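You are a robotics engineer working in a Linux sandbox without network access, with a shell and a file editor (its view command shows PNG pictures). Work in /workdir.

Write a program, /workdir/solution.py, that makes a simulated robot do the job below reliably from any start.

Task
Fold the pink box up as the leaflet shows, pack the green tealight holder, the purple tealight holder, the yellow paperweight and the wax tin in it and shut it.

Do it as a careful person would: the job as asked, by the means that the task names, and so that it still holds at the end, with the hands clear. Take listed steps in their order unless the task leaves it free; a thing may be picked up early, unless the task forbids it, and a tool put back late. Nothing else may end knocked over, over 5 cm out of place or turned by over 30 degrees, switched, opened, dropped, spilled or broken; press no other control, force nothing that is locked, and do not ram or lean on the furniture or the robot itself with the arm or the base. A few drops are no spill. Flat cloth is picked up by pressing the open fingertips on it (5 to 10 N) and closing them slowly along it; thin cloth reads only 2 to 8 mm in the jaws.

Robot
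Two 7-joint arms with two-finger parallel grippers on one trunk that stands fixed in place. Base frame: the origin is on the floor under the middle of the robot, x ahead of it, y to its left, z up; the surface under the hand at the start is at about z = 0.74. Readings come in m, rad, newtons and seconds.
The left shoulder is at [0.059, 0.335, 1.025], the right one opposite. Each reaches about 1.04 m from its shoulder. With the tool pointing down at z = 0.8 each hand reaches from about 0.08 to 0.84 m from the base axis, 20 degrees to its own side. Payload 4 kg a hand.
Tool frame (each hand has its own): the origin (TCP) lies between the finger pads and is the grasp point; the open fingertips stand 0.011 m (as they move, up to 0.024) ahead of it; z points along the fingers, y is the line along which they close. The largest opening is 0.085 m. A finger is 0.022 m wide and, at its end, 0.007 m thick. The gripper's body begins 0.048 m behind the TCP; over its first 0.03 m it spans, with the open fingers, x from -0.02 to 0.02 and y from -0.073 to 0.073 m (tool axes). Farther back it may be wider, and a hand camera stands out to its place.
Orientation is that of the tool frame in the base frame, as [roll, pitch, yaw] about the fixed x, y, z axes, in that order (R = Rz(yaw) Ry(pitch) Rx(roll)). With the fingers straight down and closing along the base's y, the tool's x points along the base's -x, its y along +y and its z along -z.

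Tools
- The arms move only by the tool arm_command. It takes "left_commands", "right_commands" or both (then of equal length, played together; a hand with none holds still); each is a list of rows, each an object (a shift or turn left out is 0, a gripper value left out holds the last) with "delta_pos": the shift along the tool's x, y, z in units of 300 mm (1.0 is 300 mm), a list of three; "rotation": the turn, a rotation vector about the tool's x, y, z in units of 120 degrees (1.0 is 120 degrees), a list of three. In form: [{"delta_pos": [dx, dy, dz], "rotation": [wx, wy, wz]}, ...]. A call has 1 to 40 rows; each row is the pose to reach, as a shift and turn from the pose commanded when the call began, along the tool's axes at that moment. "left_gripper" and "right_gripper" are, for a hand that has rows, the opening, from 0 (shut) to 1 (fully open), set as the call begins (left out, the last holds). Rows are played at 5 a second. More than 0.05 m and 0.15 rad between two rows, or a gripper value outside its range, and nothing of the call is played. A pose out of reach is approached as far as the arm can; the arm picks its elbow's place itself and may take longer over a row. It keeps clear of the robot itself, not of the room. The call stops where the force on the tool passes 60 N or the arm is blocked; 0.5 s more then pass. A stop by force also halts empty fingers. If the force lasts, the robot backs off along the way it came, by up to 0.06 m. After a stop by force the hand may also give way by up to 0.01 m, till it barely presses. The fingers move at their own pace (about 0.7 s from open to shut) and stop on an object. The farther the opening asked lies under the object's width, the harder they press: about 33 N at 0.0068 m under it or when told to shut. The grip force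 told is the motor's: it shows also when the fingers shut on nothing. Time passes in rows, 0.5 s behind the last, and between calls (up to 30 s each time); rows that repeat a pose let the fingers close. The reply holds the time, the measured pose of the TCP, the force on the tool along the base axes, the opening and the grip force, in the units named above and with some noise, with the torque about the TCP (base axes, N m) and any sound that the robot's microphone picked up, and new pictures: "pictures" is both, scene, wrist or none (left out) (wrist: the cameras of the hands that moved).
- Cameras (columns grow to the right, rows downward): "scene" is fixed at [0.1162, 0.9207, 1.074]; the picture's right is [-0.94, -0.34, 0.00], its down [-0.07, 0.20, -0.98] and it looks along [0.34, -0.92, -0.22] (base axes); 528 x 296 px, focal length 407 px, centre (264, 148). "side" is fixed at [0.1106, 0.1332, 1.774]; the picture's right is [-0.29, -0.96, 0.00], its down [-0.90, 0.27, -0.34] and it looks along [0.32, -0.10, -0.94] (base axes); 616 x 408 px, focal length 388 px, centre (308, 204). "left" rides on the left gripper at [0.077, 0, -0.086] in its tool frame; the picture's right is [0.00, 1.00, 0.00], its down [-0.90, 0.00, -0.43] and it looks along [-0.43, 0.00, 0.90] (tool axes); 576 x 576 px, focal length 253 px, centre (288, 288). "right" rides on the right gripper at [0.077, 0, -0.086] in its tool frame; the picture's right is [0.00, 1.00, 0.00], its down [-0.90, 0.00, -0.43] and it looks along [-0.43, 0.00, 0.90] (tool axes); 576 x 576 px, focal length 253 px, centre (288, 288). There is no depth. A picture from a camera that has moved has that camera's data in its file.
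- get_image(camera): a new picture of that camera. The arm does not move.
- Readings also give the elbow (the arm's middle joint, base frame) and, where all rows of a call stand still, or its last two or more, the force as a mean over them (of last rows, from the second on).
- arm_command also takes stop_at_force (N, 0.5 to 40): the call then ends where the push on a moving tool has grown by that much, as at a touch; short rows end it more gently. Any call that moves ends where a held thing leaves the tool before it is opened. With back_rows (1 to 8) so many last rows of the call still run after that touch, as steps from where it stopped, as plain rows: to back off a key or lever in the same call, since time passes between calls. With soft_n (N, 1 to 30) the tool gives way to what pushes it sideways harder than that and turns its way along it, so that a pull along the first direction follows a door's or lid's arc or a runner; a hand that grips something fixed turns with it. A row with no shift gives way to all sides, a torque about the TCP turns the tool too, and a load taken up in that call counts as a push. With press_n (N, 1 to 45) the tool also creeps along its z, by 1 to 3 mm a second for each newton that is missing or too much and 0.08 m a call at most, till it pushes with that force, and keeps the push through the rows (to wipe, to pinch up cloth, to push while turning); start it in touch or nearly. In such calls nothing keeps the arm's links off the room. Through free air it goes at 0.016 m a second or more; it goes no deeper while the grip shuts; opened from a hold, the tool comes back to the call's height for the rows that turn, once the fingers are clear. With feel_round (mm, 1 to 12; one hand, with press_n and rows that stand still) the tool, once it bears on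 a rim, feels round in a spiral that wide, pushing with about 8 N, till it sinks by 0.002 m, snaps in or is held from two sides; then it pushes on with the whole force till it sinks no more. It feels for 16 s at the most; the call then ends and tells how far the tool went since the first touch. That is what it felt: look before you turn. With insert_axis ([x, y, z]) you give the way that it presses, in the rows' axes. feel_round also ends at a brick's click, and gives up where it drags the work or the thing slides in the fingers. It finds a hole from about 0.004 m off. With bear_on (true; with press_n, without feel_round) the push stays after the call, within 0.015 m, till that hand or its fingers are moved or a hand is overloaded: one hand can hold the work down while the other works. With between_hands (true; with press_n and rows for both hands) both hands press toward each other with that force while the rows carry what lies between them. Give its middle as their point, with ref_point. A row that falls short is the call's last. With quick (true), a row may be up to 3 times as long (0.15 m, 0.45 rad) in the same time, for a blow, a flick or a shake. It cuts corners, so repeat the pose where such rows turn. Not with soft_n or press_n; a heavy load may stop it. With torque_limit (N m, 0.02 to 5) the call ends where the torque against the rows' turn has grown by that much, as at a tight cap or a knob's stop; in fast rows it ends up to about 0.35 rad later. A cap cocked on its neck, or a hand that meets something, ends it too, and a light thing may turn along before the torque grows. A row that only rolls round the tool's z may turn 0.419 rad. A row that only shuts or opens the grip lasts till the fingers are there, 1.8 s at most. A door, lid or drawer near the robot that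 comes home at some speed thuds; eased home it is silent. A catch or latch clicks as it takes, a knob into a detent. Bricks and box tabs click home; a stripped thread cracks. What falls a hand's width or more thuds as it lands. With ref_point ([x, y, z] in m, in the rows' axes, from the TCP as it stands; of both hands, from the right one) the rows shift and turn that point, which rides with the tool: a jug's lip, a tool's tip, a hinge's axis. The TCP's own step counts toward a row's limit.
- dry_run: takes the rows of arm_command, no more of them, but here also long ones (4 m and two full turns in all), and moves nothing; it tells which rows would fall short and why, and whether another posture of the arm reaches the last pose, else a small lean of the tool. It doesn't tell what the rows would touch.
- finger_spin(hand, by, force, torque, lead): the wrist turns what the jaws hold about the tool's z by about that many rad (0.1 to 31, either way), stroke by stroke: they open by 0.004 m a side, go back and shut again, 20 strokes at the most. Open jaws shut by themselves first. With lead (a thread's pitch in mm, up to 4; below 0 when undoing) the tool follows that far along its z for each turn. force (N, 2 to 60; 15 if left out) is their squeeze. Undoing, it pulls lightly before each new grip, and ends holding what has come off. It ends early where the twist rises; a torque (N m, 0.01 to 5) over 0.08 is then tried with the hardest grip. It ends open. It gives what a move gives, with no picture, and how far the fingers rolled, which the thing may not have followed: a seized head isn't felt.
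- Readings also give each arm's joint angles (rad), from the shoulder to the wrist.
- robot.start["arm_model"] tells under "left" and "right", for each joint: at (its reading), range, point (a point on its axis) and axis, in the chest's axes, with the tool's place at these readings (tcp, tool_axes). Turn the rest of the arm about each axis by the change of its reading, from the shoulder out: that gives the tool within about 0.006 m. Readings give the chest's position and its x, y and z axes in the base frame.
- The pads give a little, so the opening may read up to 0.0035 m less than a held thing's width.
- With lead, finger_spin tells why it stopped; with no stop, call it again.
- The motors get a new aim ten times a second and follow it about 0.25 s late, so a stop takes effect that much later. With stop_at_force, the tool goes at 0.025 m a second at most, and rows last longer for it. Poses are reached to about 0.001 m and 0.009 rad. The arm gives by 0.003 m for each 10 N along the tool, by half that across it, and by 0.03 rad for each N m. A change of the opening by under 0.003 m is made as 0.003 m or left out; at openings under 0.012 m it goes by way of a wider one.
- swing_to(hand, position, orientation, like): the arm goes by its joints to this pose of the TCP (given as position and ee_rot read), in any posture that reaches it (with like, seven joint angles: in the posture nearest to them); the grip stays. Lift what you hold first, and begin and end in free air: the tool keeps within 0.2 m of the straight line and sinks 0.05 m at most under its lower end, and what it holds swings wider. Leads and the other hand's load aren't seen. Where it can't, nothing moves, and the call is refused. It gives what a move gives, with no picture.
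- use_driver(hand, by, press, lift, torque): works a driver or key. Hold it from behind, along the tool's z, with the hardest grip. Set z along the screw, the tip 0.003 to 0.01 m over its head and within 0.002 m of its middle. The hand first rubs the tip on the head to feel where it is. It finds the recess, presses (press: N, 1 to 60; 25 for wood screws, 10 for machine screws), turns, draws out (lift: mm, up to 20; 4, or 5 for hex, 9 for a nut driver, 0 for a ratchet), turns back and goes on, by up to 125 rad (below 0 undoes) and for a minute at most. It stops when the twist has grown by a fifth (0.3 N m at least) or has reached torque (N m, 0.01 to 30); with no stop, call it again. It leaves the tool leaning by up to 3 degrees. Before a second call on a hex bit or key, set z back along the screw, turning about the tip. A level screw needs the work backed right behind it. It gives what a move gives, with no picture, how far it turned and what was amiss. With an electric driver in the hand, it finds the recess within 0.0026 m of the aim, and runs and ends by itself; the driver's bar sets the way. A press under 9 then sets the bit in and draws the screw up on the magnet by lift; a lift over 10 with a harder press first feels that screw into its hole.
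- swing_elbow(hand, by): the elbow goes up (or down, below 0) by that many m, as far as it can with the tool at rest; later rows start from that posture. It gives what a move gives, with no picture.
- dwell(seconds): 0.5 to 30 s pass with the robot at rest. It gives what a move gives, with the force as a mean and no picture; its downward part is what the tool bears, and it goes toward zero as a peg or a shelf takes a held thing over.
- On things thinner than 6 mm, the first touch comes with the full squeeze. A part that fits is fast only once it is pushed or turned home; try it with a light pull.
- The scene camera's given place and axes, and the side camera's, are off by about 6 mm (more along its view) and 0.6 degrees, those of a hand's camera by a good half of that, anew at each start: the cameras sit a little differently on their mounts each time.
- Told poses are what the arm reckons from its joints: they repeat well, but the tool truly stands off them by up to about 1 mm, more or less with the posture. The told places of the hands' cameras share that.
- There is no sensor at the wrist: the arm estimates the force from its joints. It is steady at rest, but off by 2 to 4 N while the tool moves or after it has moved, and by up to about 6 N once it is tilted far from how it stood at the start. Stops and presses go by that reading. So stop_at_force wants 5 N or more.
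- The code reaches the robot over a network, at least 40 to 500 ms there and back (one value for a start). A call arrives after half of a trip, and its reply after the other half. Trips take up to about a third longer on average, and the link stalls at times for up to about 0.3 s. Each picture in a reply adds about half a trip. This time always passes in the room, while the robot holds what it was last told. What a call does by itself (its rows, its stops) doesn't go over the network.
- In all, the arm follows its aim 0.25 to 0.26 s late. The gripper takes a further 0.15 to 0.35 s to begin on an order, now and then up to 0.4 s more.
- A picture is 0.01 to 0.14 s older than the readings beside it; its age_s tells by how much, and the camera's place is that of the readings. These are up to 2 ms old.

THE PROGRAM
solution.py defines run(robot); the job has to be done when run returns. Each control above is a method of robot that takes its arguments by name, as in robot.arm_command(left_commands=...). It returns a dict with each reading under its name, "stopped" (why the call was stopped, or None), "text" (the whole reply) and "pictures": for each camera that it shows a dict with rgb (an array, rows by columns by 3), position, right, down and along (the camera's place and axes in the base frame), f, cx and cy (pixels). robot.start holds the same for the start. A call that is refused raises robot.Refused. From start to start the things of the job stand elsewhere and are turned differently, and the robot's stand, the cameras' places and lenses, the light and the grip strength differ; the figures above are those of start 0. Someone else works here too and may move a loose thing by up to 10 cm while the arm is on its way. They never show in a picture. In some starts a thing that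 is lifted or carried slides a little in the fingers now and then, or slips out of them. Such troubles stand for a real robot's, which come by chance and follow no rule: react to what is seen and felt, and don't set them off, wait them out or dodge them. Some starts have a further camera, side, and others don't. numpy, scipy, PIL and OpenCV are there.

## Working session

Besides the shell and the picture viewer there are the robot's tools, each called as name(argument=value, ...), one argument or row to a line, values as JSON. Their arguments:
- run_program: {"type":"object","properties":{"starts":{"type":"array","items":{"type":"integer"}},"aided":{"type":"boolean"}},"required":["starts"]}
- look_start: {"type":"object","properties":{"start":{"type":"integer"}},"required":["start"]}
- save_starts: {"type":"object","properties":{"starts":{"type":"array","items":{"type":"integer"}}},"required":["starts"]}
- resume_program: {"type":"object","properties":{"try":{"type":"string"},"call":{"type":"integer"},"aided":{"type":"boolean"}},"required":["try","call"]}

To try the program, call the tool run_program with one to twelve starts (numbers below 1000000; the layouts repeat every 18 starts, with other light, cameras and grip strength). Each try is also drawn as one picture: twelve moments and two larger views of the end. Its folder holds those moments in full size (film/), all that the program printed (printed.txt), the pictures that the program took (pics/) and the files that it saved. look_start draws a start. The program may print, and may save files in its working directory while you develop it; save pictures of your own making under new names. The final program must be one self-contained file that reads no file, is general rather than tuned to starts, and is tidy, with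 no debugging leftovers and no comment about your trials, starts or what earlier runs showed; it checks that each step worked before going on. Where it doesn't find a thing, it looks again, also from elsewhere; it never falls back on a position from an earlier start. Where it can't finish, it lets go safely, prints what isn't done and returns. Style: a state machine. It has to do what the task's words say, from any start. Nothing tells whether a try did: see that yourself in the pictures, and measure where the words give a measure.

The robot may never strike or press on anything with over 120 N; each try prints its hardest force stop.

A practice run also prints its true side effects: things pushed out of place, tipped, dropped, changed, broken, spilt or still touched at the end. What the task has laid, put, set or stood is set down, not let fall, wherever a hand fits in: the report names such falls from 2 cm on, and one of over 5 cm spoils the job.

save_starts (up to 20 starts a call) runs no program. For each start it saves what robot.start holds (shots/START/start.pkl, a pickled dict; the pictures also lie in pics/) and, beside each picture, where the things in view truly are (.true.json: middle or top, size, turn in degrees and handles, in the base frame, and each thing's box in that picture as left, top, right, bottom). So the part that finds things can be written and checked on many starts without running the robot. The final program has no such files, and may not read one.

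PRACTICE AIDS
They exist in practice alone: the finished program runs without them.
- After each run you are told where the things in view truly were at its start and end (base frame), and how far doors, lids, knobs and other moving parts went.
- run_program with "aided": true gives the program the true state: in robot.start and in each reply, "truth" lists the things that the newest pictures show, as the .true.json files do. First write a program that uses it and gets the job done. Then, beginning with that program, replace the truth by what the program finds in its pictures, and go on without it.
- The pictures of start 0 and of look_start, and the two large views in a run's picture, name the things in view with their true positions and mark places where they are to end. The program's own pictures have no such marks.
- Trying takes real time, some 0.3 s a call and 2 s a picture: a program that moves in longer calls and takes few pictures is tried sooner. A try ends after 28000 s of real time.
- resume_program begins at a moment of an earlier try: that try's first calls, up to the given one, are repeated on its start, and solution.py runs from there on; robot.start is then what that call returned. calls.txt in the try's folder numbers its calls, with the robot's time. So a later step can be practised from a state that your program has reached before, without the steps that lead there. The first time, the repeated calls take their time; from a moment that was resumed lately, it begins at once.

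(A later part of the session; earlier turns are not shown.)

```bash
cd /workdir; cat dev/p1.py dev/p2a.py
```

```text
"""Fold the pink box, pack four things in it and shut it.

Lengths are in millimetres, angles in degrees and forces in newtons. The box frame has its
origin on the table under the middle of the box's floor, x to the right and y toward the lid.
"""
import re
from collections import namedtuple
from contextlib import suppress
from functools import lru_cache
from itertools import product

import cv2
import numpy as np
from scipy.ndimage import map_coordinates
from scipy.optimize import least_squares
from scipy.spatial.distance import cdist
from scipy.spatial.transform import Rotation

HANDS = ('left', 'right')
UP = np.array([0., 0., 1.])
WIDEST = 85.3           # opening of the fingers
HALF_FINGER = 11.       # half the width of a finger
HALF_TIP = 4.2          # half the thickness of two shut fingertips
UPPER_ARM, FOREARM = 421., 314.
ARM_RADIUS = 62.
SENSES = {'left': (-1, 1, 1, 1, 1, 1, -1), 'right': (1, 1, -1, 1, -1, 1, 1)}   # of the joints' readings
ELBOWS = (25, 5, 45, -15)       # how far an elbow may be swung outward from straight up, the usual first
NEAREST, REACH = 275., 712.     # from a shoulder to its wrist, with a margin
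JOINT_GIVE = np.array([.9, 1.4, 1., .8, .5, 1.5, .5]) * 1e-6    # rad per N mm
TOOL_GIVE = .22         # mm per N
TABLE = 740.
HOVER = TABLE + 130     # height of the TCP over a place of work


class Trouble(Exception):
    """A step did not work."""


# ---------------------------------------------------------------- geometry

def cos_sin(degrees):
    return np.cos(np.radians(degrees)), np.sin(np.radians(degrees))


def heading(degrees):
    return np.array([*cos_sin(degrees), 0.])


def bearing(vector):
    return np.degrees(np.arctan2(vector[1], vector[0]))


def wrap(degrees):
    return (degrees + 180) % 360 - 180


def unit(vector):
    return np.asarray(vector, float) / np.linalg.norm(vector)


def turn(axis, degrees):
    return cv2.Rodrigues(unit(axis) * np.radians(degrees))[0]


def pose(position, axes):
    result = np.eye(4)
    result[:3, :3], result[:3, 3] = axes, position
    return result


def tool_axes(along, camera_side):
    z = unit(along)
    x = unit(camera_side - z * (camera_side @ z))
    return np.column_stack([x, np.cross(z, x), z])


def moved(frame, points):
    return np.asarray(points, float) @ frame[:3, :3].T + frame[:3, 3]


def shifted(frame, offset):
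    return pose(frame[:3, 3] + offset, frame[:3, :3])


def raised(frame, height):
    return shifted(frame, height * UP)


def turn_between(a, b):
    return Rotation.from_matrix(a[:3, :3].T @ b[:3, :3]).as_rotvec()


def blend(a, b, share):
    axes = a[:3, :3] @ Rotation.from_rotvec(turn_between(a, b) * share).as_matrix()
    return pose(a[:3, 3] * (1 - share) + b[:3, 3] * share, axes)


def tilt_to(along):
    """The smallest turn that takes straight down to this direction."""
    axis = np.cross(-UP, along)
    if np.linalg.norm(axis) < 1e-9:
        return np.eye(3)
    return turn(axis, np.degrees(np.arctan2(np.linalg.norm(axis), -along[2])))


def upright(tool):
    """A hand's axes with its lean taken out."""
    return tilt_to(tool[:3, 2]).T @ tool[:3, :3]


def tip_ahead(gap):
    """How far the fingertips stand ahead of the TCP at this opening."""
    return np.sqrt(57.5 ** 2 - (37 - (WIDEST - gap) / 2) ** 2) - 33


def fingertip(point, along, camera_side, gap=0.):
    """The tool pose that has the middle of the fingertips at this point."""
    axes = tool_axes(along, camera_side)
    return pose(point - axes[:, 2] * tip_ahead(gap), axes)


def slant(right=0., back=0.):
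    """The way the fingers point when the hand leans by these angles toward x and y."""
    return unit([-np.tan(np.radians(right)), -np.tan(np.radians(back)), -1])


def pitched(camera, lean):
    """The way the fingers point when the hand leans by this angle away from the side of its camera."""
    c, s = cos_sin(lean)
    return s * heading(camera) - c * UP


@lru_cache
def hand_balls(gap=0.):
    """Middles and radii of balls that make up a hand, in the tool's frame."""
    side, tip = gap / 2, tip_ahead(gap)
    finger = [(5, side + 4, tip - 5, 6), (-5, side + 4, tip - 5, 6), (0, side + 4, tip - 18, 11),
              (0, side + 8, tip - 32, 13), (0, .8 * side + 16, tip - 49, 18), (0, 41 + side / 4, -62, 24)]
    return np.array([(x, sign * y, z, radius) for x, y, z, radius in finger for sign in (1, -1)] + [
        (0, 0, -95, 42), (77, 0, -100, 30), (0, 0, -150, 48), (0, 0, -200, 48), (0, 0, -250, 50), (0, 0, -300, 60)])


def clearance(tool, points, gap=0.):
    """The room between a hand and these points."""
    balls = hand_balls(gap)
    return np.min(cdist(moved(tool, balls[:, :3]), points) - balls[:, 3:])


def other(hand):
    return HANDS[hand == 'left']


# ---------------------------------------------------------------- arms

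class Arms:
    """Moves the two hands and keeps track of what they were told."""

    def __init__(self, robot):
        self.robot = robot
        self.now = dict(robot.start)
        self.model = robot.start['arm_model']
        self.chest = pose(np.array(self.now['chest position']) * 1000, np.array(self.now['chest axes']).T)
        self.aim = {hand: self.pose(hand) for hand in HANDS}
        self.homes = {'left': [430, 260, 1000], 'right': [430, -260, 1000]}
        self.elbows = dict.fromkeys(HANDS, ELBOWS[0])
        self.clicks = 0

    def pose(self, hand):
        axes = Rotation.from_euler('xyz', self.now[hand + '_ee_rot']).as_matrix()
        return pose(np.array(self.now[hand + '_position']) * 1000, axes)

    def gap(self, hand):
        return self.now[hand + '_opening'] * 1000

    def tip(self, hand):
        return moved(self.pose(hand), [0, 0, tip_ahead(self.gap(hand))])

    def shoulder(self, hand):
        return moved(self.chest, np.array(self.model[hand]['point'][1]) * 1000)

    def wrist(self, hand, tool):
        model = self.model[hand]
        return tool[:3, 3] - tool[:3, 2] * 1000 * np.linalg.norm(np.subtract(model['tcp'], model['point'][5]))

    def spare_reach(self, hand, tool):
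        span = np.linalg.norm(self.wrist(hand, tool) - self.shoulder(hand))
        return min(REACH - span, span - NEAREST)

    def links(self, hand, tool):
        """Where the shoulder, the elbow and the wrist are meant to be with the hand at this pose."""
        shoulder, wrist = self.shoulder(hand), self.wrist(hand, tool)
        axis, span = unit(wrist - shoulder), np.clip(np.linalg.norm(wrist - shoulder), 200, UPPER_ARM + FOREARM - 2)
        along = (UPPER_ARM ** 2 - FOREARM ** 2 + span ** 2) / (2 * span)
        aside = turn(axis, self.elbows[hand] * (-1 if hand == 'left' else 1)) @ unit(UP - axis * axis[2])
        return shoulder, shoulder + along * axis + np.sqrt(UPPER_ARM ** 2 - along ** 2) * aside, wrist

    def posture(self, hand, tool):
        """The joint angles that go with these links. The last one is the wrist's roll."""
        frame, joints = self.chest[:3, :3], []
        for link in (*np.diff(self.links(hand, tool), axis=0), tool[:3, 2]):
            local = unit(link) @ frame
            joints += [bearing(local), np.degrees(np.arccos(np.clip(local[2], -1, 1)))]
            frame = frame @ turn(UP, joints[-2]) @ turn([0, 1, 0], joints[-1])
        return np.array([*joints, -bearing(-tool[:3, 0] @ frame)])

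    def roll(self, hand):
        return np.degrees(self.now[hand + '_joint angles'][6]) * SENSES[hand][6]

    def balls(self, hand, tool):
        """Middles and radii of balls that make up an arm and its hand."""
        shoulder, elbow, wrist = self.links(hand, tool)
        middles = [*np.linspace(shoulder, elbow, 7), *np.linspace(elbow, wrist, 6), *moved(tool, hand_balls()[:, :3])]
        return np.column_stack([middles, [ARM_RADIUS] * 13 + [*hand_balls()[:, 3]]])

    def margin(self, *phases):
        """How far the hands' poses, and those over them, stay from the arms' limits and from each other. 25 is ample."""
        margins = []
        for phase in phases:
            bodies = []
            for hand, tools in phase.items():
                tools = [raised(tool, z) for tool in tools for z in (0, max(HOVER - tool[2, 3], 0))]
                *_, pitches, rolls = np.transpose([self.posture(hand, tool) for tool in tools])
                margins += [min(self.spare_reach(hand, tool) for tool in tools) + 20, 165 - max(abs(rolls)),
                            2 * min(pitches) - 15, 240 - 2 * max(pitches)]
                bodies.append(np.vstack([self.balls(hand, tool) for tool in tools]))
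            for a, b in zip(bodies, bodies[1:]):
                margins.append(np.min(cdist(a[:, :3], b[:, :3]) - a[:, 3:] - b[:, 3]))
        return 25 - np.linalg.norm(np.minimum(np.array(margins) - 25, 0))

    def choose(self, plan, *options, hands=HANDS):
        """The first combination of the options whose plan, a list of phases, has the best margin. Sets the elbows for it."""
        best = -np.inf, None, None
        for choice in product(*options):
            phases = list(plan(*choice))
            for elbows in product(ELBOWS, repeat=len(hands)):
                if best[0] < 24:
                    self.elbows = {**self.elbows, **dict(zip(hands, elbows))}
                    best = max(best, (round(self.margin(*phases)), choice, self.elbows), key=lambda entry: entry[0])
        _, choice, self.elbows = best
        return choice

    def compliance(self, hand):
        """How far the fingertips give to a force, in the present posture."""
        model, chain, tip = self.model[hand], self.chest, self.tip(hand)
        changes = np.degrees(np.subtract(self.now[hand + '_joint angles'], model['at']))
        result = TOOL_GIVE * np.eye(3)
        for point, axis, change, give in zip(np.array(model['point']) * 1000, model['axis'], changes, JOINT_GIVE):
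            lever = np.cross(chain[:3, :3] @ axis, tip - moved(chain, point))
            result += give * np.outer(lever, lever)
            spin = turn(axis, change)
            chain = chain @ pose(point - spin @ point, spin)
        return result

    def pushing(self, hand, tool, force):
        """The pose to command so that the hand, stopped at this one, pushes with this force."""
        return shifted(tool, self.compliance(hand) @ force)

    def push(self, hand):
        """The force that the hand exerts, from how far it lags behind its aim."""
        return np.linalg.solve(self.compliance(hand), self.aim[hand][:3, 3] - self.pose(hand)[:3, 3])

    def take(self, reply):
        self.now.update(reply)
        self.clicks += sum(line.count('click') for line in reply['text'].splitlines() if line.startswith('heard'))

    def rows(self, paths, step):
        """Equally long lists of poses through the waypoints, within the limits of a row."""
        count = max(len(path) for path in paths.values())
        paths = {hand: [self.aim[hand]] + path + path[-1:] * (count - len(path)) for hand, path in paths.items()}
        rows = {hand: [] for hand in paths}
        for i in range(count):
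            parts = max(max(np.linalg.norm(path[i + 1][:3, 3] - path[i][:3, 3]) / step,
                            np.linalg.norm(turn_between(path[i], path[i + 1])) / .14) for path in paths.values())
            parts = max(1, int(np.ceil(parts - 1e-6)))
            for hand, path in paths.items():
                rows[hand] += [blend(path[i], path[i + 1], (k + 1) / parts) for k in range(parts)]
        return rows

    def move(self, paths, gap=None, step=40., rest=0, carrying=False, **options):
        """Plays the waypoints. Returns why a touch or a lost load ended it early, or None."""
        paths = {hand: path if isinstance(path, list) else [path] for hand, path in paths.items()}
        paths = {hand: path + path[-1:] * rest for hand, path in paths.items()}
        restarts = 0
        while all(paths.values()):
            rows, call = self.rows(paths, step), dict(options)
            for hand in rows:
                call[hand + '_commands'] = [
                    {'delta_pos': ((row[:3, 3] - self.aim[hand][:3, 3]) @ self.aim[hand][:3, :3] / 300).tolist(),
                     'rotation': (np.degrees(turn_between(self.aim[hand], row)) / 120).tolist()}
                    for row in rows[hand][:40]]
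                if gap is not None:
                    call[hand + '_gripper'] = float(np.clip(gap / WIDEST, 0, 1))
            before = {hand: np.linalg.norm(self.now[hand + '_force']) for hand in HANDS}
            reply = self.robot.arm_command(**call)
            self.take(reply)
            gap, done, why = None, 40, reply['stopped']
            short = [hand for hand in rows if hand + ' hand out of reach' in reply['text']]
            self.aim.update({hand: self.pose(hand) if hand in short else rows[hand][:40][-1] for hand in rows})
            if why:
                for hand in HANDS:
                    if hand in rows or np.linalg.norm(self.now[hand + '_force']) < before[hand] / 2:
                        self.aim[hand] = self.pose(hand)
                lost = 'left the tool' in why
                if (lost and carrying) or (not lost and 'stop_at_force' in options):
                    return why
                restarts += 1
                if not lost or restarts > 4:
                    raise Trouble('a move was stopped: ' + why)
                row = re.search(r'in row (\d+)', reply['text'])
                done = min(int(row.group(1)), len(rows[next(iter(rows))])) - 1 if row else 0
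            if short:
                raise Trouble('the %s hand does not reach far enough' % short[0])
            paths = {hand: rows[hand][done:] for hand in rows}
        return None

    def grip(self, hand, gap):
        self.move({hand: self.aim[hand]}, gap=gap, rest=3)

    def lift(self, *hands, to):
        """Takes the fingertips straight up to this height, unless they are higher."""
        self.move({hand: raised(self.aim[hand], max(to - self.tip(hand)[2], 0)) for hand in hands})

    def at_home(self, hand, roll):
        """The upright pose at the hand's own side that has this roll."""
        tool = pose(self.homes[hand], tool_axes(-UP, heading(0)))
        return pose(self.homes[hand], turn(UP, np.clip(roll, -155, 155) - self.posture(hand, tool)[6]) @ tool[:3, :3])

    def go_home(self, *hands):
        self.move({hand: self.straight(hand, self.at_home(hand, self.roll(hand))) for hand in hands})

    def unwind(self, hand, goal):
        """Goes to a pose in free air by the joints, into the posture meant for it; if that is refused, in a line."""
        try:
            self.take(self.robot.swing_to(hand=hand, position=(goal[:3, 3] / 1000).tolist(),
                                          orientation=Rotation.from_matrix(goal[:3, :3]).as_euler('xyz').tolist(),
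                                          like=np.radians(self.posture(hand, goal) * SENSES[hand]).tolist()))
            self.aim[hand] = self.pose(hand)
        except self.robot.Refused:
            self.move({hand: self.straight(hand, goal)})

    def swing(self, hand, goal):
        """The turn about the vertical that leads to this attitude the way the wrist allows."""
        change = bearing(upright(goal)[:, 0]) - bearing(upright(self.aim[hand])[:, 0])
        wanted = self.posture(hand, goal)[6] - self.roll(hand)
        return wanted + wrap(change - wanted)

    def turning(self, hand, goal, places):
        """Poses at these places, each given with the share of the turn to the goal's attitude made by then."""
        swing, start = self.swing(hand, goal), self.aim[hand][:3, 2]
        return [pose(place, tilt_to(unit(start + (goal[:3, 2] - start) * share)) @ turn(UP, swing * share)
                     @ upright(self.aim[hand])) for place, share in places]

    def straight(self, hand, goal):
        """Poses along the straight line to the goal."""
        start = self.aim[hand][:3, 3]
        shares = np.linspace(0, 1, int(abs(self.swing(hand, goal)) / 7.5) + 2)[1:]
        return self.turning(hand, goal, [(start + (goal[:3, 3] - start) * share, share) for share in shares])

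    def travel(self, hand, goal, height, gap=None):
        """Goes up to this height, round the other hand and down to a pose in free air. Turns the wrist at home."""
        if self.tip(hand)[2] < height - 5:
            self.lift(hand, to=height)
        roll, elbow = self.posture(hand, goal)[6], self.links(hand, self.aim[hand])[1]
        if abs(roll - self.roll(hand)) > 40 or np.linalg.norm(elbow / 1000 - self.now[hand + '_elbow']) > .04:
            if np.linalg.norm(self.aim[hand][:3, 3] - self.homes[hand]) > 10:
                self.circle(hand, self.at_home(hand, self.roll(hand)))
            self.unwind(hand, self.at_home(hand, roll))
        self.circle(hand, raised(goal, max(height + tip_ahead(0) - goal[2, 3], 0)), goal, gap=gap)
        self.arrive(hand, goal)

    def circle(self, hand, goal, *onward, gap=None):
        """Goes to the goal on an arc round the other hand."""
        centre, own = moved(self.pose(other(hand)), [0, 0, -60])[:2], 90 if hand == 'left' else -90
        a, b = (np.array([np.linalg.norm(tool[:2, 3] - centre), wrap(bearing(tool[:2, 3] - centre) - own), tool[2, 3]])
                for tool in (self.aim[hand], goal))
        length = np.linalg.norm((b - a) * [1, np.radians(max(a[0], b[0])), 1])
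        shares = np.linspace(0, 1, int(max(length / 36, abs(self.swing(hand, goal)) / 7.5)) + 2)[1:]
        places = [[*(centre + radius * heading(own + angle)[:2]), z] for radius, angle, z in a + np.outer(shares, b - a)]
        self.move({hand: self.turning(hand, goal, zip(places, shares)) + list(onward)}, gap=gap)

    def arrive(self, hand, goal):
        """Makes sure that a hand in free air stands where it should."""
        for _ in range(3):
            now = self.pose(hand)
            if np.linalg.norm(now[:3, 3] - goal[:3, 3]) < 2 and np.linalg.norm(turn_between(now, goal)) < .025:
                return
            self.aim[hand] = now
            self.move({hand: goal}, rest=2)
        raise Trouble('the %s hand does not get where it should' % hand)


# ---------------------------------------------------------------- the box and the things

CARD, HALF_CARD = 3., 1.5
SIDE_HINGE, END_HINGE, EAR_HINGE = 86.6, 71.6, 68.2
WALL, LID, LID_HALF, WING, FLAP = 49.2, 132.8, 82.2, 41., 40.7
STRADDLE = 62.          # opening of the hand that shuts the lid
WING_PLACES = (205, 215, 195, 224, 183)     # where along the lid a finger can take a wing
GRIP = 7.               # fingertips over the foot of a thing

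# width between the fingers, height, place in the box, radius and corners of the coloured top
Thing = namedtuple('Thing', 'width height slot radius corners')
THINGS = {
    'green tealight holder': Thing(52, 22, (33, 28), 25.7, 36),
    'purple tealight holder': Thing(52, 22, (33, -26), 25.5, 36),
    'yellow paperweight': Thing(48, 18, (-35, -23), 27.2, 6),
    'wax tin': Thing(46, 18, (-35, 31), 19, 36),
}
LOCKED = {'left side': 89.5, 'right side': 89.5, 'left front ear': 90, 'right front ear': 90,
          'front wall': 90, 'wall top': 86, 'inner wall': 94}

# name: parent, outline in the flat blank, a point on the crease, the crease's direction
PANELS = {
    'floor': (None, [(86.6, -71.6), (86.6, 71.6), (-86.6, 71.6), (-86.6, -71.6)], (0, 0), (1, 0)),
    'front wall': ('floor', [(87.5, -120.7), (87.5, -71.6), (-87.5, -71.6), (-87.5, -120.7)], (0, -71.6), (-1, 0)),
    'wall top': ('front wall', [(83.6, -127.6), (83.6, -120.7), (-83.6, -120.7), (-83.6, -127.6)],
                 (0, -120.7), (-1, 0)),
    'inner wall': ('wall top', [(80.6, -174), (83.5, -127.6), (-83.5, -127.6), (-80.6, -174)], (0, -127.6), (-1, 0)),
    'back wall': ('floor', [(86.6, 71.6), (86.6, 120.8), (-86.6, 120.8), (-86.6, 71.6)], (0, 71.6), (1, 0)),
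    'lid': ('back wall', [(82.2, 120.8), (82.2, 253.6), (-82.2, 253.6), (-82.2, 120.8)], (0, 120.8), (1, 0)),
    'flap': ('lid', [(76.8, 253.6), (65.4, 293.9), (-65.4, 293.9), (-76.8, 253.6)], (0, 253.6), (1, 0)),
    'right tab': ('inner wall', [(62, -177), (64, -174), (33, -174), (35, -177)], (0, -174), (-1, 0)),
    'right side': ('floor', [(135.3, -68.2), (135.3, 68.2), (86.6, 68.2), (86.6, -68.2)], (86.6, 0), (0, -1)),
    'right front ear': ('right side', [(123.6, -127.9), (133.6, -107.5), (133.6, -68.2), (88.5, -68.2),
                                       (88.5, -127.9)], (0, -68.2), (-1, 0)),
    'right back ear': ('right side', [(133.6, 68.2), (133.6, 104), (123.6, 124.8), (88.5, 124.8), (88.5, 68.2)],
                       (0, 68.2), (1, 0)),
    'right wing': ('lid', [(82.2, 127), (90, 129), (100, 135.5), (111, 149), (122.8, 174), (122.8, 231.5),
                           (82.2, 246.9)], (82.2, 0), (0, -1)),
}
PANELS.update({
    name.replace('right', 'left'): (parent.replace('right', 'left'), [(-x, y) for x, y in outline[::-1]],
                                    (-point[0], point[1]), (axis[0], -axis[1]))
    for name, (parent, outline, point, axis) in PANELS.items() if name.startswith('right')})


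def panel_frames(box, creases):
    """For each panel, what takes its points from the flat blank to the folded box."""
    frames = {None: box}
    for name, (parent, _, point, axis) in PANELS.items():
        spin, point = turn([*axis, 0], creases[name]), np.array([*point, HALF_CARD])
        frames[name] = frames[parent] @ pose(point - spin @ point, spin)
    return np.array([frames[name] for name in PANELS])


def hangs_on(name, panel):
    return name is not None and (name == panel or hangs_on(PANELS[name][0], panel))


def borders(outline):
    """The start, the end and the outward normal of each edge."""
    corners = np.array([(*corner, 0.) for corner in outline])
    return [(a, b, unit(np.cross(b - a, UP))) for a, b in zip(corners, np.roll(corners, -1, axis=0))]


def covers(outline, point):
    return all((point - a) @ normal < 0 for a, _, normal in borders(outline))


def slab(outline):
    """The planes round a panel, as normal, offset and whether it is pink there: faces and creases are, cuts not."""
    return np.array([(*UP, CARD, 1), (*-UP, 0, 1)] + [
        (*normal, a @ normal, any(covers(panel[1], (a + b) / 2 + normal / 3) for panel in PANELS.values()))
        for a, b, normal in borders(outline)])


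OUTLINES = [outline for _, outline, _, _ in PANELS.values()]
SLABS = [slab(outline) for outline in OUTLINES]
# Points on the panels, each as the panel's number and the place in the blank; on the rims also the rim's direction
RIMS = np.array([(i, *(a + unit(b - a) * way + z * UP), *unit(b - a))
                 for i, outline in enumerate(OUTLINES) for a, b, _ in borders(outline)
                 for way in np.arange(4, np.linalg.norm(b - a) - 3, 5) for z in (0, CARD)])
FACES = np.array([(i, x, y, CARD) for x in range(-128, 129, 16) for y in range(-168, 290, 16)
                  for i, outline in enumerate(OUTLINES) if covers(outline, (x, y, 0))])


def placed(frames, points, ahead=0.):
    """Where points of the blank are in the room, or the points so far ahead of them along their rims."""
    frames = frames[points[:, 0].astype(int)]
    flat = points[:, 1:4] + ahead * points[:, -3:]
    return np.einsum('nij,nj->ni', frames[:, :3, :3], flat) + frames[:, :3, 3]
```

```bash
cd /workdir; cat dev/p2b.py dev/p4.py dev/aid.py dev/mk.sh dev/lg.sh dev/ed.py dev/looks.py
```

```text
# ---------------------------------------------------------------- seeing

def disc(size):
    return cv2.getStructuringElement(cv2.MORPH_ELLIPSE, (size, size))


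def sample(image, pixels, outside=0):
    return map_coordinates(image, [pixels[..., 1], pixels[..., 0]], order=1, cval=outside, output=np.float32)


class View:
    """A picture from a hand's camera, with its colours sorted."""

    def __init__(self, hand, picture, mount):
        self.hand, self.focal = hand, picture['f']
        self.centre = np.array([picture['cx'], picture['cy']]) - .5
        self.told = pose(np.array(picture['position']) * 1000,
                         np.column_stack([picture[axis] for axis in ('right', 'down', 'along')]))
        self.correct(mount)
        red, green, blue = cv2.split(cv2.GaussianBlur(np.float32(picture['rgb']), (0, 0), .7))
        self.light = total = red + green + blue + 60
        self.pink, warm = (red + blue - 2 * green) / total, (red - blue) / total
        self.card = np.uint8((self.pink > np.where(red > 250, .015, .05)) & (warm > .015) & (red > 65))
        self.bare = np.uint8((self.pink > -.1) & (self.pink < .015) & (warm > .05) & (red > 90))
        self.hidden = cv2.dilate(cv2.morphologyEx(1 - (self.card | self.bare), cv2.MORPH_OPEN, disc(11)), disc(7))
        yellow = warm - 2 * self.pink
        wood = np.percentile(yellow[self.bare > 0], 75) if self.bare.any() else .2
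        self.colours = dict(zip(THINGS, (
            (self.pink < -.075) & (warm < .085) & (warm > -.04),
            (self.pink > .06) & (warm < .015) & (self.pink + warm > .03) & (blue > 48),
            (yellow > wood + .085) & (warm > .09) & (self.pink < -.045),
            (warm < -.1) & (self.pink > 0) & (self.pink + warm < 0))))

    def correct(self, mount):
        self.camera = self.told @ pose(mount[:3], Rotation.from_rotvec(mount[3:], degrees=True).as_matrix())

    def project(self, points):
        local = (points - self.camera[:3, 3]) @ self.camera[:3, :3]
        return self.centre + self.focal * local[..., :2] / np.maximum(local[..., 2:], 1e-3)

    def rays(self, pixels):
        return np.column_stack([(pixels - self.centre) / self.focal, np.ones(len(pixels))]) @ self.camera[:3, :3].T

    def ground(self, pixel, z):
        ray = self.rays(pixel[None])[0]
        return self.camera[:3, 3] + ray * (z - self.camera[2, 3]) / min(ray[2], -1e-3)

    def expected(self, frames, pixels):
        """Whether these pixels would be pink with the panels in these frames."""
        rays, depth, pink = self.rays(pixels), np.full(len(pixels), np.inf), np.zeros(len(pixels))
        for frame, planes in zip(frames, SLABS):
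            normals = planes[:, :3] @ frame[:3, :3].T
            slopes = rays @ normals.T + 1e-12
            ways = (planes[:, 3] - normals @ (self.camera[:3, 3] - frame[:3, 3])) / slopes
            entries = np.where(slopes < 0, ways, 0)
            entry = entries.max(axis=1)
            hit = (entry > 0) & (entry < depth) & (entry < np.where(slopes > 0, ways, np.inf).min(axis=1))
            depth[hit], pink[hit] = entry[hit], planes[entries[hit].argmax(axis=1), 4]
        return pink

    def edges(self, frames, window, rims=RIMS):
        """Looks so many pixels round the rims for the end of the pink.

        Returns the rims found, their pixels, the normals there and the number of rims missed."""
        pixels = self.project(placed(frames, rims))
        normals = (self.project(placed(frames, rims, 1)) - pixels)[:, ::-1] * (1, -1)
        normals /= np.linalg.norm(normals, axis=1, keepdims=True) + 1e-9
        shown = sample(self.hidden, pixels, 1) == 0
        rims, pixels, normals = rims[shown], pixels[shown], normals[shown]
        step = sum(np.sign(-way) * self.expected(frames, pixels + way * normals) for way in (-2.5, -.4, .4, 2.5))
        shown = abs(step) == 2
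        rims, pixels, normals = rims[shown], pixels[shown], normals[shown] * step[shown, None] / 2
        ways = np.arange(-window - 1.5, window + 1.6, .5)
        lines = pixels[:, None] + ways[:, None] * normals[:, None]
        pink = sample(self.pink, lines, np.nan)
        drops = np.nan_to_num(pink[:, :-4] - pink[:, 4:]) * (sample(self.card, lines[:, :-4]) > .3)
        peaks = (drops[:, 1:-1] >= drops[:, :-2]) & (drops[:, 1:-1] > drops[:, 2:]) & (drops[:, 1:-1] > .025)
        peaks &= sample(self.hidden, lines[:, 3:-3], 1) == 0
        best = np.argmax(peaks * drops[:, 1:-1] / (1 + (ways[3:-3] / window) ** 2), axis=1)
        before, top, after = (drops[np.arange(len(best)), best + k] for k in range(3))
        way = ways[best + 3] + (after - before) / (8 * top - 4 * before - 4 * after + 1e-9)
        found = peaks.any(axis=1)
        return rims[found], (pixels + way[:, None] * normals)[found], normals[found], np.sum(~found)

    def spots(self, name):
        """Each patch of a thing's colour and size, as its misfit, its place and the direction of a corner."""
        thing, directions = THINGS[name], np.array(cos_sin(np.arange(0, 360, 15)))
        mask = cv2.morphologyEx(np.uint8(self.colours[name]), cv2.MORPH_OPEN, disc(2))
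        mask = cv2.morphologyEx(mask, cv2.MORPH_CLOSE, disc(7))
        for contour in cv2.findContours(mask, cv2.RETR_EXTERNAL, cv2.CHAIN_APPROX_SIMPLE)[0]:
            middle, size = cv2.minEnclosingCircle(contour)
            start = self.ground(np.array(middle), TABLE + thing.height)
            scale = (start - self.camera[:3, 3]) @ self.camera[:3, 2] / self.focal
            if not .7 < size * scale / thing.radius < 1.8 or np.linalg.norm(start[:2] - (450, 0)) > 560:
                continue

            def misfit(values):
                rim = values[:2] + thing.radius * np.transpose(
                    cos_sin(values[2] + np.linspace(0, 360, thing.corners, endpoint=False)))
                foot = thing.height * (1 + np.sin(values[3])) / 2
                points = np.array([(*corner, TABLE + z) for corner in rim for z in (foot, thing.height)])
                return scale * ((self.project(points) @ directions).max(0) - (contour[:, 0] @ directions).max(0))

            fit = min((least_squares(misfit, [*start[:2], corner, 0], loss='soft_l1', ftol=1e-3)
                       for corner in ((0, 20, 40) if thing.corners == 6 else (0,))), key=lambda fit: fit.cost)
            yield np.mean(abs(fit.fun)), np.array([*fit.x[:2], TABLE]), fit.x[2]


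class Eyes:
    """Keeps a model of the box and the things, fitted to the pictures."""

    def __init__(self, arms):
        self.arms = arms
        self.box = pose([450, 0, TABLE], np.eye(3))
        self.sag = np.eye(4)
        self.creases = dict.fromkeys(PANELS, 0.)
        self.loose = set()
        self.mounts = dict.fromkeys(HANDS, np.zeros(6))
        self.things = {}
        self.overviews = []

    def look(self, hand):
        return View(hand, self.arms.robot.get_image(camera=hand)['pictures'][hand], self.mounts[hand])

    def frames(self):
        return panel_frames(self.box @ self.sag, self.creases)

    def settle(self, creases):
        """Takes these creases to be held at these angles from now on."""
        self.creases.update(creases)
        self.loose -= set(creases)

    def support(self, views, window=1.5, rims=RIMS):
        """How many of the rims that the views should show are there, and how many are not."""
        edges = [view.edges(self.frames(), window, rims) for view in views]
        return sum(len(found) for found, *_ in edges), sum(missed for *_, missed in edges)

    def fit(self, views, windows, calibrate=False):
        """Moves the model onto the edges in the views: the box, its loose creases and perhaps the camera's mount."""
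        names = sorted(self.loose)
        start = np.array([*self.box[:2, 3], bearing(self.box[:, 0]), 0, 0, 0,
                          *(self.creases[name] for name in names)] + [0] * 6 * calibrate)
        spread = np.array([8, 8, 3, .5, .07, .07] + [3] * len(names) + [3, 3, 3, .3, .3, .3] * calibrate)

        def adopt(values):
            self.box = pose([*values[:2], TABLE], turn(UP, values[2]))
            self.sag = pose(values[3] * UP, Rotation.from_euler('xy', values[4:6], degrees=True).as_matrix())
            self.creases.update(zip(names, values[6:]))
            for view in views * calibrate:
                self.mounts[view.hand] = values[-6:]
                view.correct(values[-6:])
            return self.frames()

        def misfit(values, edges):
            frames = adopt(values)
            return np.concatenate([np.sum((view.project(placed(frames, rims)) - pixels) * normals, axis=1)
                                   for view, (rims, pixels, normals, _) in zip(views, edges)]
                                  + [(values - start) / spread])

        values = start
        for window in windows:
            edges = [view.edges(adopt(values), window) for view in views]
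            values = least_squares(misfit, values, args=(edges,), loss='cauchy', f_scale=window / 3,
                                   x_scale=spread, ftol=1e-3).x
        adopt(values)

    def match(self, views):
        """Fits the box, from near and from afar, and checks that the views bear the better result out."""
        results, before = [], (self.box, self.sag, dict(self.creases))
        for windows in ((6, 3, 2), (24, 16, 8, 4, 2)):
            self.box, self.creases = before[0], dict(before[2])
            self.fit(views, windows)
            results.append((*self.support(views, 2), self.box, self.sag, self.creases))
        found, missed, *after = max(results, key=lambda result: result[0] - result[1])
        good = found >= max(20, 3 * missed)
        self.box, self.sag, self.creases = after if good else before
        if not good:
            raise Trouble('the box is not seen where it should be')

    def track(self, hand):
        view = self.look(hand)
        self.match([view])
        for name in THINGS:
            self.find([view], name, 1.2)

    def calibrate(self, views):
        """Finds the flat blank, and from views at several rolls of each wrist how the cameras sit on their mounts."""
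        self.search(views[:2])
        for hand in HANDS:
            own = [view for view in views if view.hand == hand]
            self.fit(own, (16, 10, 6, 3, 2), calibrate=True)
            for view in own:
                found, missed = self.support([view])
                if found < max(40, 5 * missed):
                    raise Trouble('the flat box is not seen')

    def search(self, views):
        """Tries all places and turns on the table for the one at which the box covers most pink and least wood."""
        cell, rim = 6, 52
        points = placed(panel_frames(np.eye(4), self.creases), FACES)
        levels = np.round(points[:, 2] / 12).astype(int)
        x, y = np.mgrid[-60:1110:cell, -660:660:cell]
        maps = {level: sum(sample(view.card - 2. * view.bare, view.project(np.dstack([x, y, 0 * x + TABLE + 12 * level])))
                           for view in views) for level in set(levels)}
        best = -np.inf
        for yaw in range(0, 360, 4):
            cells = np.round(points @ turn(UP, yaw).T / cell).astype(int)
            score = sum(maps[level][rim + i:i - rim, rim + j:j - rim] for (i, j, _), level in zip(cells, levels))
            if score.max() > best:
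                best, index = score.max(), tuple(np.add(np.unravel_index(score.argmax(), score.shape), rim))
                self.box = pose([x[index], y[index], TABLE], turn(UP, yaw))

    def measure(self, views, name, most=130):
        """The angle of a crease: the one at which the views show most of the rims that hang on it."""
        rims = RIMS[np.array([hangs_on(panel, name) for panel in PANELS])[RIMS[:, 0].astype(int)]]
        _, _, point, axis = PANELS[name]
        lever = np.max(abs((rims[:, 1:3] - point) @ (axis[1], -axis[0])))
        before, scores = self.creases[name], {}
        for angle in np.arange(0, most, np.degrees(4.5 / lever)):
            self.creases[name] = angle
            scores[angle] = np.dot(self.support(views, 4), (1, -2))
        self.creases[name] = max(scores, key=scores.get)
        found, missed = self.support(views, 4, rims)
        if found < 5 + missed:
            self.creases[name] = before
            raise Trouble('the %s is not seen' % name)
        self.loose.add(name)
        self.fit(views, (5, 3, 2))
        return self.creases[name]

    def find(self, views, name, most=2.2):
        """Notes where a thing lies. Tells whether a view shows it."""
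        spots = [spot for view in views for spot in view.spots(name) if spot[0] < most]
        if spots:
            _, place, corner = min(spots, key=lambda spot: spot[0])
            self.things[name] = place, corner + 30 if THINGS[name].corners == 6 else None
        return bool(spots)

    def card_points(self):
        return placed(self.frames(), np.vstack([RIMS[::5, :4], FACES]))

    def thing_points(self, *but):
        """Points round the tops of the things."""
        return np.array([place + THINGS[name].width / 2 * heading(angle) + z * UP
                         for name, (place, _) in self.things.items() if name not in but
                         for angle in range(0, 360, 20) for z in (8, THINGS[name].height)] + [-UP])

    def free_ahead(self, views):
        """How far the bare table goes on in front of the box. Beyond its edge the floor is darker."""
        ways = np.arange(20, 180, 2)
        runs = []
        for x in (-88, -44, 0, 44, 88):
            points = moved(self.box, [(x, -END_HINGE - way, 0) for way in ways])
            lines = [(sample(view.light, view.project(points)), sample(view.bare, view.project(points))) for view in views]
            runs.append(max(ways[np.argmin([*(light > .82 * np.median(light[:9])) & (bare > .3)][:-1] + [False])]
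                            for light, bare in lines))
        return min(runs)

    def clutter(self, points):
        """The share of these points that no overview shows to lie in front of the bare table or the card."""
        return np.mean(sum(sample(view.bare | view.card, view.project(points)) for view in self.overviews) < .5)


def run(robot):
    job, state, failures = Job(robot), 0, 0
    while state < len(STATES):
        title, action = STATES[state]
        try:
            action(job)
            state, failures = state + 1, 0
        except (Trouble, robot.Refused) as trouble:
            print('%s: %s' % (title, trouble))
            failures += 1
            job.retreat(*HANDS)
            if failures == 3:
                print('not done: ' + ', '.join(title for title, _ in STATES[state:]))
                return


# ======== development only
import json, time
np.set_printoptions(suppress=True)
SHORT={'left side':'Ls','right side':'Rs','left front ear':'LF','right front ear':'RF','left back ear':'LB','right back ear':'RB','front wall':'fw','wall top':'top','inner wall':'in','back wall':'bw','lid':'lid','flap':'flap','left wing':'Lw','right wing':'Rw'}
class Spy:
    def __init__(s,robot,model=None):
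        s.r=robot; s.Refused=getattr(robot,'Refused',RuntimeError); s.start=dict(robot.start); s.T={}; s.n=0; s.job=None; s.seen={}
        if 'left_position' not in s.start: s.start={**robot.dwell(seconds=.5),**s.start}
        if 'arm_model' not in s.start: s.start['arm_model']=model
        s.note(s.start)
    def note(s,rep):
        t=rep.get('truth',[]); t=t['things'] if isinstance(t,dict) else t
        s.T.update({x['name']:x for x in t}); s.seen={x['name']:x for x in t}
    def angles(s): return {n[9:].replace('lid ',''):t['now'] for n,t in s.T.items() if 'now' in t}
    def state(s):
        A=s.angles(); b=s.T.get('pink box',{})
        return ' '.join('%s=%.0f'%(v,A[k]) for k,v in SHORT.items() if abs(A.get(k,0))>.9)+' %s %s %s'%(b.get('centre'),b.get('yaw'),b.get('tilt'))
    def get_image(s,camera):
        rep=s.r.get_image(camera=camera); s.n+=1; s.note(rep)
        s.log('#%d pic %s %s'%(s.n,camera,s.state()))
        if rep['pictures']:
            with open('looks.jsonl','a') as f: f.write(json.dumps({'n':s.n,'cam':camera,'truth':s.T,'tools':{h:s.job.arms.pose(h).tolist() for h in HANDS},'gaps':{h:s.job.arms.gap(h) for h in HANDS},'box':s.job.eyes.box.tolist(),'creases':s.job.eyes.creases})+'\n')
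        return rep
    def log(s,t):
        with open(vars(s.r).get('logname','log.txt'),'a') as f: f.write(t+'\n')
    def swing_to(s,**k):
        try: rep=s.r.swing_to(**k)
        except s.Refused as e: s.log('   ! swing refused %s'%e); print('  swing refused',s.n); raise
        s.n+=1; s.note(rep); h=k['hand']; s.log('#%d t=%.0f swing_to %s q%s\n      %s'%(s.n,rep['t'],h,np.round(np.degrees(rep[h+'_joint angles'])).astype(int),s.state())); return rep
    def dwell(s,**k): s.n+=1; return s.r.dwell(**k)
    def arm_command(s,**k):
        import inspect
        rep=s.r.arm_command(**k); s.n+=1; s.note(rep); B=np.linalg.inv(s.job.eyes.box)
        who='<'.join('%s:%d'%(f.function,f.lineno) for f in inspect.stack(0)[2:5])
        out='#%d t=%.0f %s'%(s.n,rep['t'],who)
        for h in HANDS:
            if h+'_commands' in k:
                T=pose(np.array(rep[h+'_position'])*1000,Rotation.from_euler('xyz',rep[h+'_ee_rot']).as_matrix()); g=rep[h+'_opening']*1000
                out+=' | %s%d %s F%s g%.1f q%s'%(h[0],len(k[h+'_commands']),np.round(moved(B@T,[0,0,tip_ahead(g)]),1),np.round(B[:3,:3]@rep[h+'_force']).astype(int),g,np.round(np.degrees(rep[h+'_joint angles'])).astype(int))
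        s.log(out+'\n      '+s.state())
        for l in rep['text'].split('\n'):
            if l and not l.startswith(('t:','left_','right_','chest','left joints','right joints')):
                s.log('   ! '+l)
                if not re.search('held thing|stops so far|heard: (click|nothing)|joints allow',l): print('  !#%d'%s.n,who[:30],l[:130])
        return rep
class TruthEyes(Eyes):
    def update(s):
        spy=s.arms.robot; T=spy.T
        if 'pink box' not in T: return
        b=T['pink box']; s.box=pose([b['centre'][0]*1000,b['centre'][1]*1000,740],turn(UP,b['yaw']))
        s.creases.update(spy.angles())
        for n in THINGS:
            if n in T: s.things[n]=(np.array([*T[n]['centre'][:2],.74])*1000,T[n]['yaw']+30 if 'yellow' in n else None)
    def look(s,hand): s.arms.robot.get_image(camera=hand)
    def match(s,views): s.update()
    calibrate=search=match
    def measure(s,views,name): s.update(); return s.creases[name]+(s.creases['wall top'] if name=='inner wall' else 0)
    def find(s,views,name,most=0): s.update(); return True
    def clutter(s,p): return 0
    def free_ahead(s,v): return 110
def watch(spy,job):
    """logs what the vision makes of each picture against the truth"""
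    E=job.eyes
    def wrapf(name):
        f=getattr(E,name)
        def g(views,*a,**k):
            t=time.process_time()
            try: r=f(views,*a,**k); return r
            except Trouble as e: r='FAIL'; raise
            finally:
                b=spy.T.get('pink box'); out=''
                if name=='find':
                    if r and a[0] in spy.T: out='%s %s'%(a[0][:3],np.round(E.things[a[0]][0][:2]-np.array(spy.T[a[0]]['centre'][:2])*1000,1))
                    elif len(a)<2 or a[1]>2: out='%s NOT FOUND'%a[0][:3]
                elif b:
                    A=spy.angles(); out='%s %s %.1f sup%s %s'%(r if r is not None else '',np.round((E.box[:2,3]-np.array(b['centre'][:2])*1000)@E.box[:2,:2],1),wrap(bearing(E.box[:,0])-b['yaw']),tuple(map(int,E.support(views,2))),' '.join('%s%+.0f'%(SHORT[n],E.creases[n]-A.get(n,0)) for n in SHORT if abs(E.creases[n]-A.get(n,0))>4))
                    if name=='calibrate': out+=' '+str({h:np.round(m,2).tolist() for h,m in E.mounts.items()})
                if out: spy.log('   V %s %s'%(name,out))
        setattr(E,name,g)
    fa=E.free_ahead
    def g(v): r=fa(v); spy.log('   V free %s'%r); return r
    E.free_ahead=g
    for n in ('match','measure','find','calibrate'): wrapf(n)
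def restore(spy,job,first,mounts):
    E=job.eyes; job.arms.clicks=int(first>5); E.mounts={h:np.array(m) for h,m in (mounts or E.mounts).items()}
    E.overviews=[E.look(h) for h in HANDS]; E.__class__,c=TruthEyes,E.__class__; E.update(); E.__class__=c
    E.loose={n for n,a in E.creases.items() if a>5}
    if first>5: E.settle(LOCKED)
    job.retreat(*HANDS)
def dev_run(robot,first=0,last=99,model=None,truth=False,tries=3,mounts=None,before=None):
    global Eyes
    if truth: Eyes=TruthEyes
    spy=Spy(robot,model); job=Job(spy); spy.job=job; local='logname' in vars(robot)
    if not truth: watch(spy,job)
    if first: restore(spy,job,first,mounts)
    if before: before(job)
    for k,(title,action) in enumerate(STATES):
        if not first<=k<=last: continue
        for attempt in range(tries):
            try:
                if attempt and k: job.take_stock()
                action(job); spy.log('   == %d done'%k)
                if local: print(k,'#%d t=%.0f'%(spy.n,job.arms.now['t']),spy.state() if k in (4,5,10,16) else '',robot.report())
                else: print('%d#%d'%(k,spy.n),end=' ')
                break
            except Trouble as t:
                spy.log('   == %d TROUBLE %s'%(k,t)); print(k,title,'#%d'%spy.n,'TROUBLE',t,spy.state(),robot.report() if local else ''); job.withdraw()
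        else: return job
    print(spy.state(),[(n[:3],np.round(moved(np.linalg.inv(job.eyes.box),np.array(spy.T[n]['centre'])*1000)).tolist(),spy.T[n]['tilt']) for n in THINGS if n in spy.T])
    return job
#!/bin/bash
# usage: mk.sh 'python body of run' [start for arm_model]
cd /workdir
{ cat dev/p1.py dev/p2a.py; [ -f dev/p2b.py ] && cat dev/p2b.py; cat dev/p3.py dev/aid.py
python3 -c "
import pickle; print('MODEL=',pickle.load(open('shots/${2:-7}/start.pkl','rb'))['arm_model'])"
echo "def run(robot):"; echo "$1" | sed 's/^/    /'; } > solution.py
python3 -m py_compile solution.py
#!/bin/bash
# lg.sh run from count [keep-regex of angles to drop]
python3 - "$@" <<'P'
import sys,re,glob
run,a,n=sys.argv[1],int(sys.argv[2]),int(sys.argv[3]); drop=sys.argv[4] if len(sys.argv)>4 else 'XX'
f=run if '/' in run else glob.glob('/workdir/runs/%s*/log.txt'%run)[0]
for blk in re.split(r'\n(?=#)',open(f).read()):
    k=int(re.match(r'#(\d+)',blk).group(1))
    if a<=k<a+n and ' pic ' not in blk:
        t=re.sub(r'<[a-z_<>]*:\d*| t=\d+| q7 -?\d+'+('' if len(sys.argv)>5 else r'| q\[[^]]*\]'),'',blk); t=re.sub(r'\b(%s)=-?\d+ '%drop,'',t); t=re.sub(r'; the commanded.*','',t); print(re.sub(r'\s+',' ',t).replace('[ ','[')[:230])
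P
def edit(f,*pairs):
    f='/workdir/dev/%s.py'%f; s=open(f).read()
    for a,b in pairs:
        if isinstance(a,tuple): i=s.index(a[0]); j=s.index(a[1],i) if a[1] else len(s); s=s[:i]+b+s[j:]
        else: assert s.count(a)==1,(s.count(a),a); s=s.replace(a,b)
    open(f,'w').write(s)
import json,glob,numpy as np
from PIL import Image
def load(f):
    c=json.load(open(f.replace('.png','.json'))); c={k:np.array(v) for k,v in c.items()}; c['rgb']=np.array(Image.open(f).convert('RGB')); return c
def looks(run):
    out=[]
    for d in sorted(glob.glob('/workdir/runs/%s*'%run)):
        try: L=[json.loads(l) for l in open(d+'/looks.jsonl')]
        except FileNotFoundError: continue
        F=sorted(f for f in glob.glob(d+'/pics/*.png') if '/000_' not in f)
        assert len(F)==len(L),(d,len(F),len(L))
        for l,f in zip(L,F): l['file']=f; out.append(l)
    return out
```

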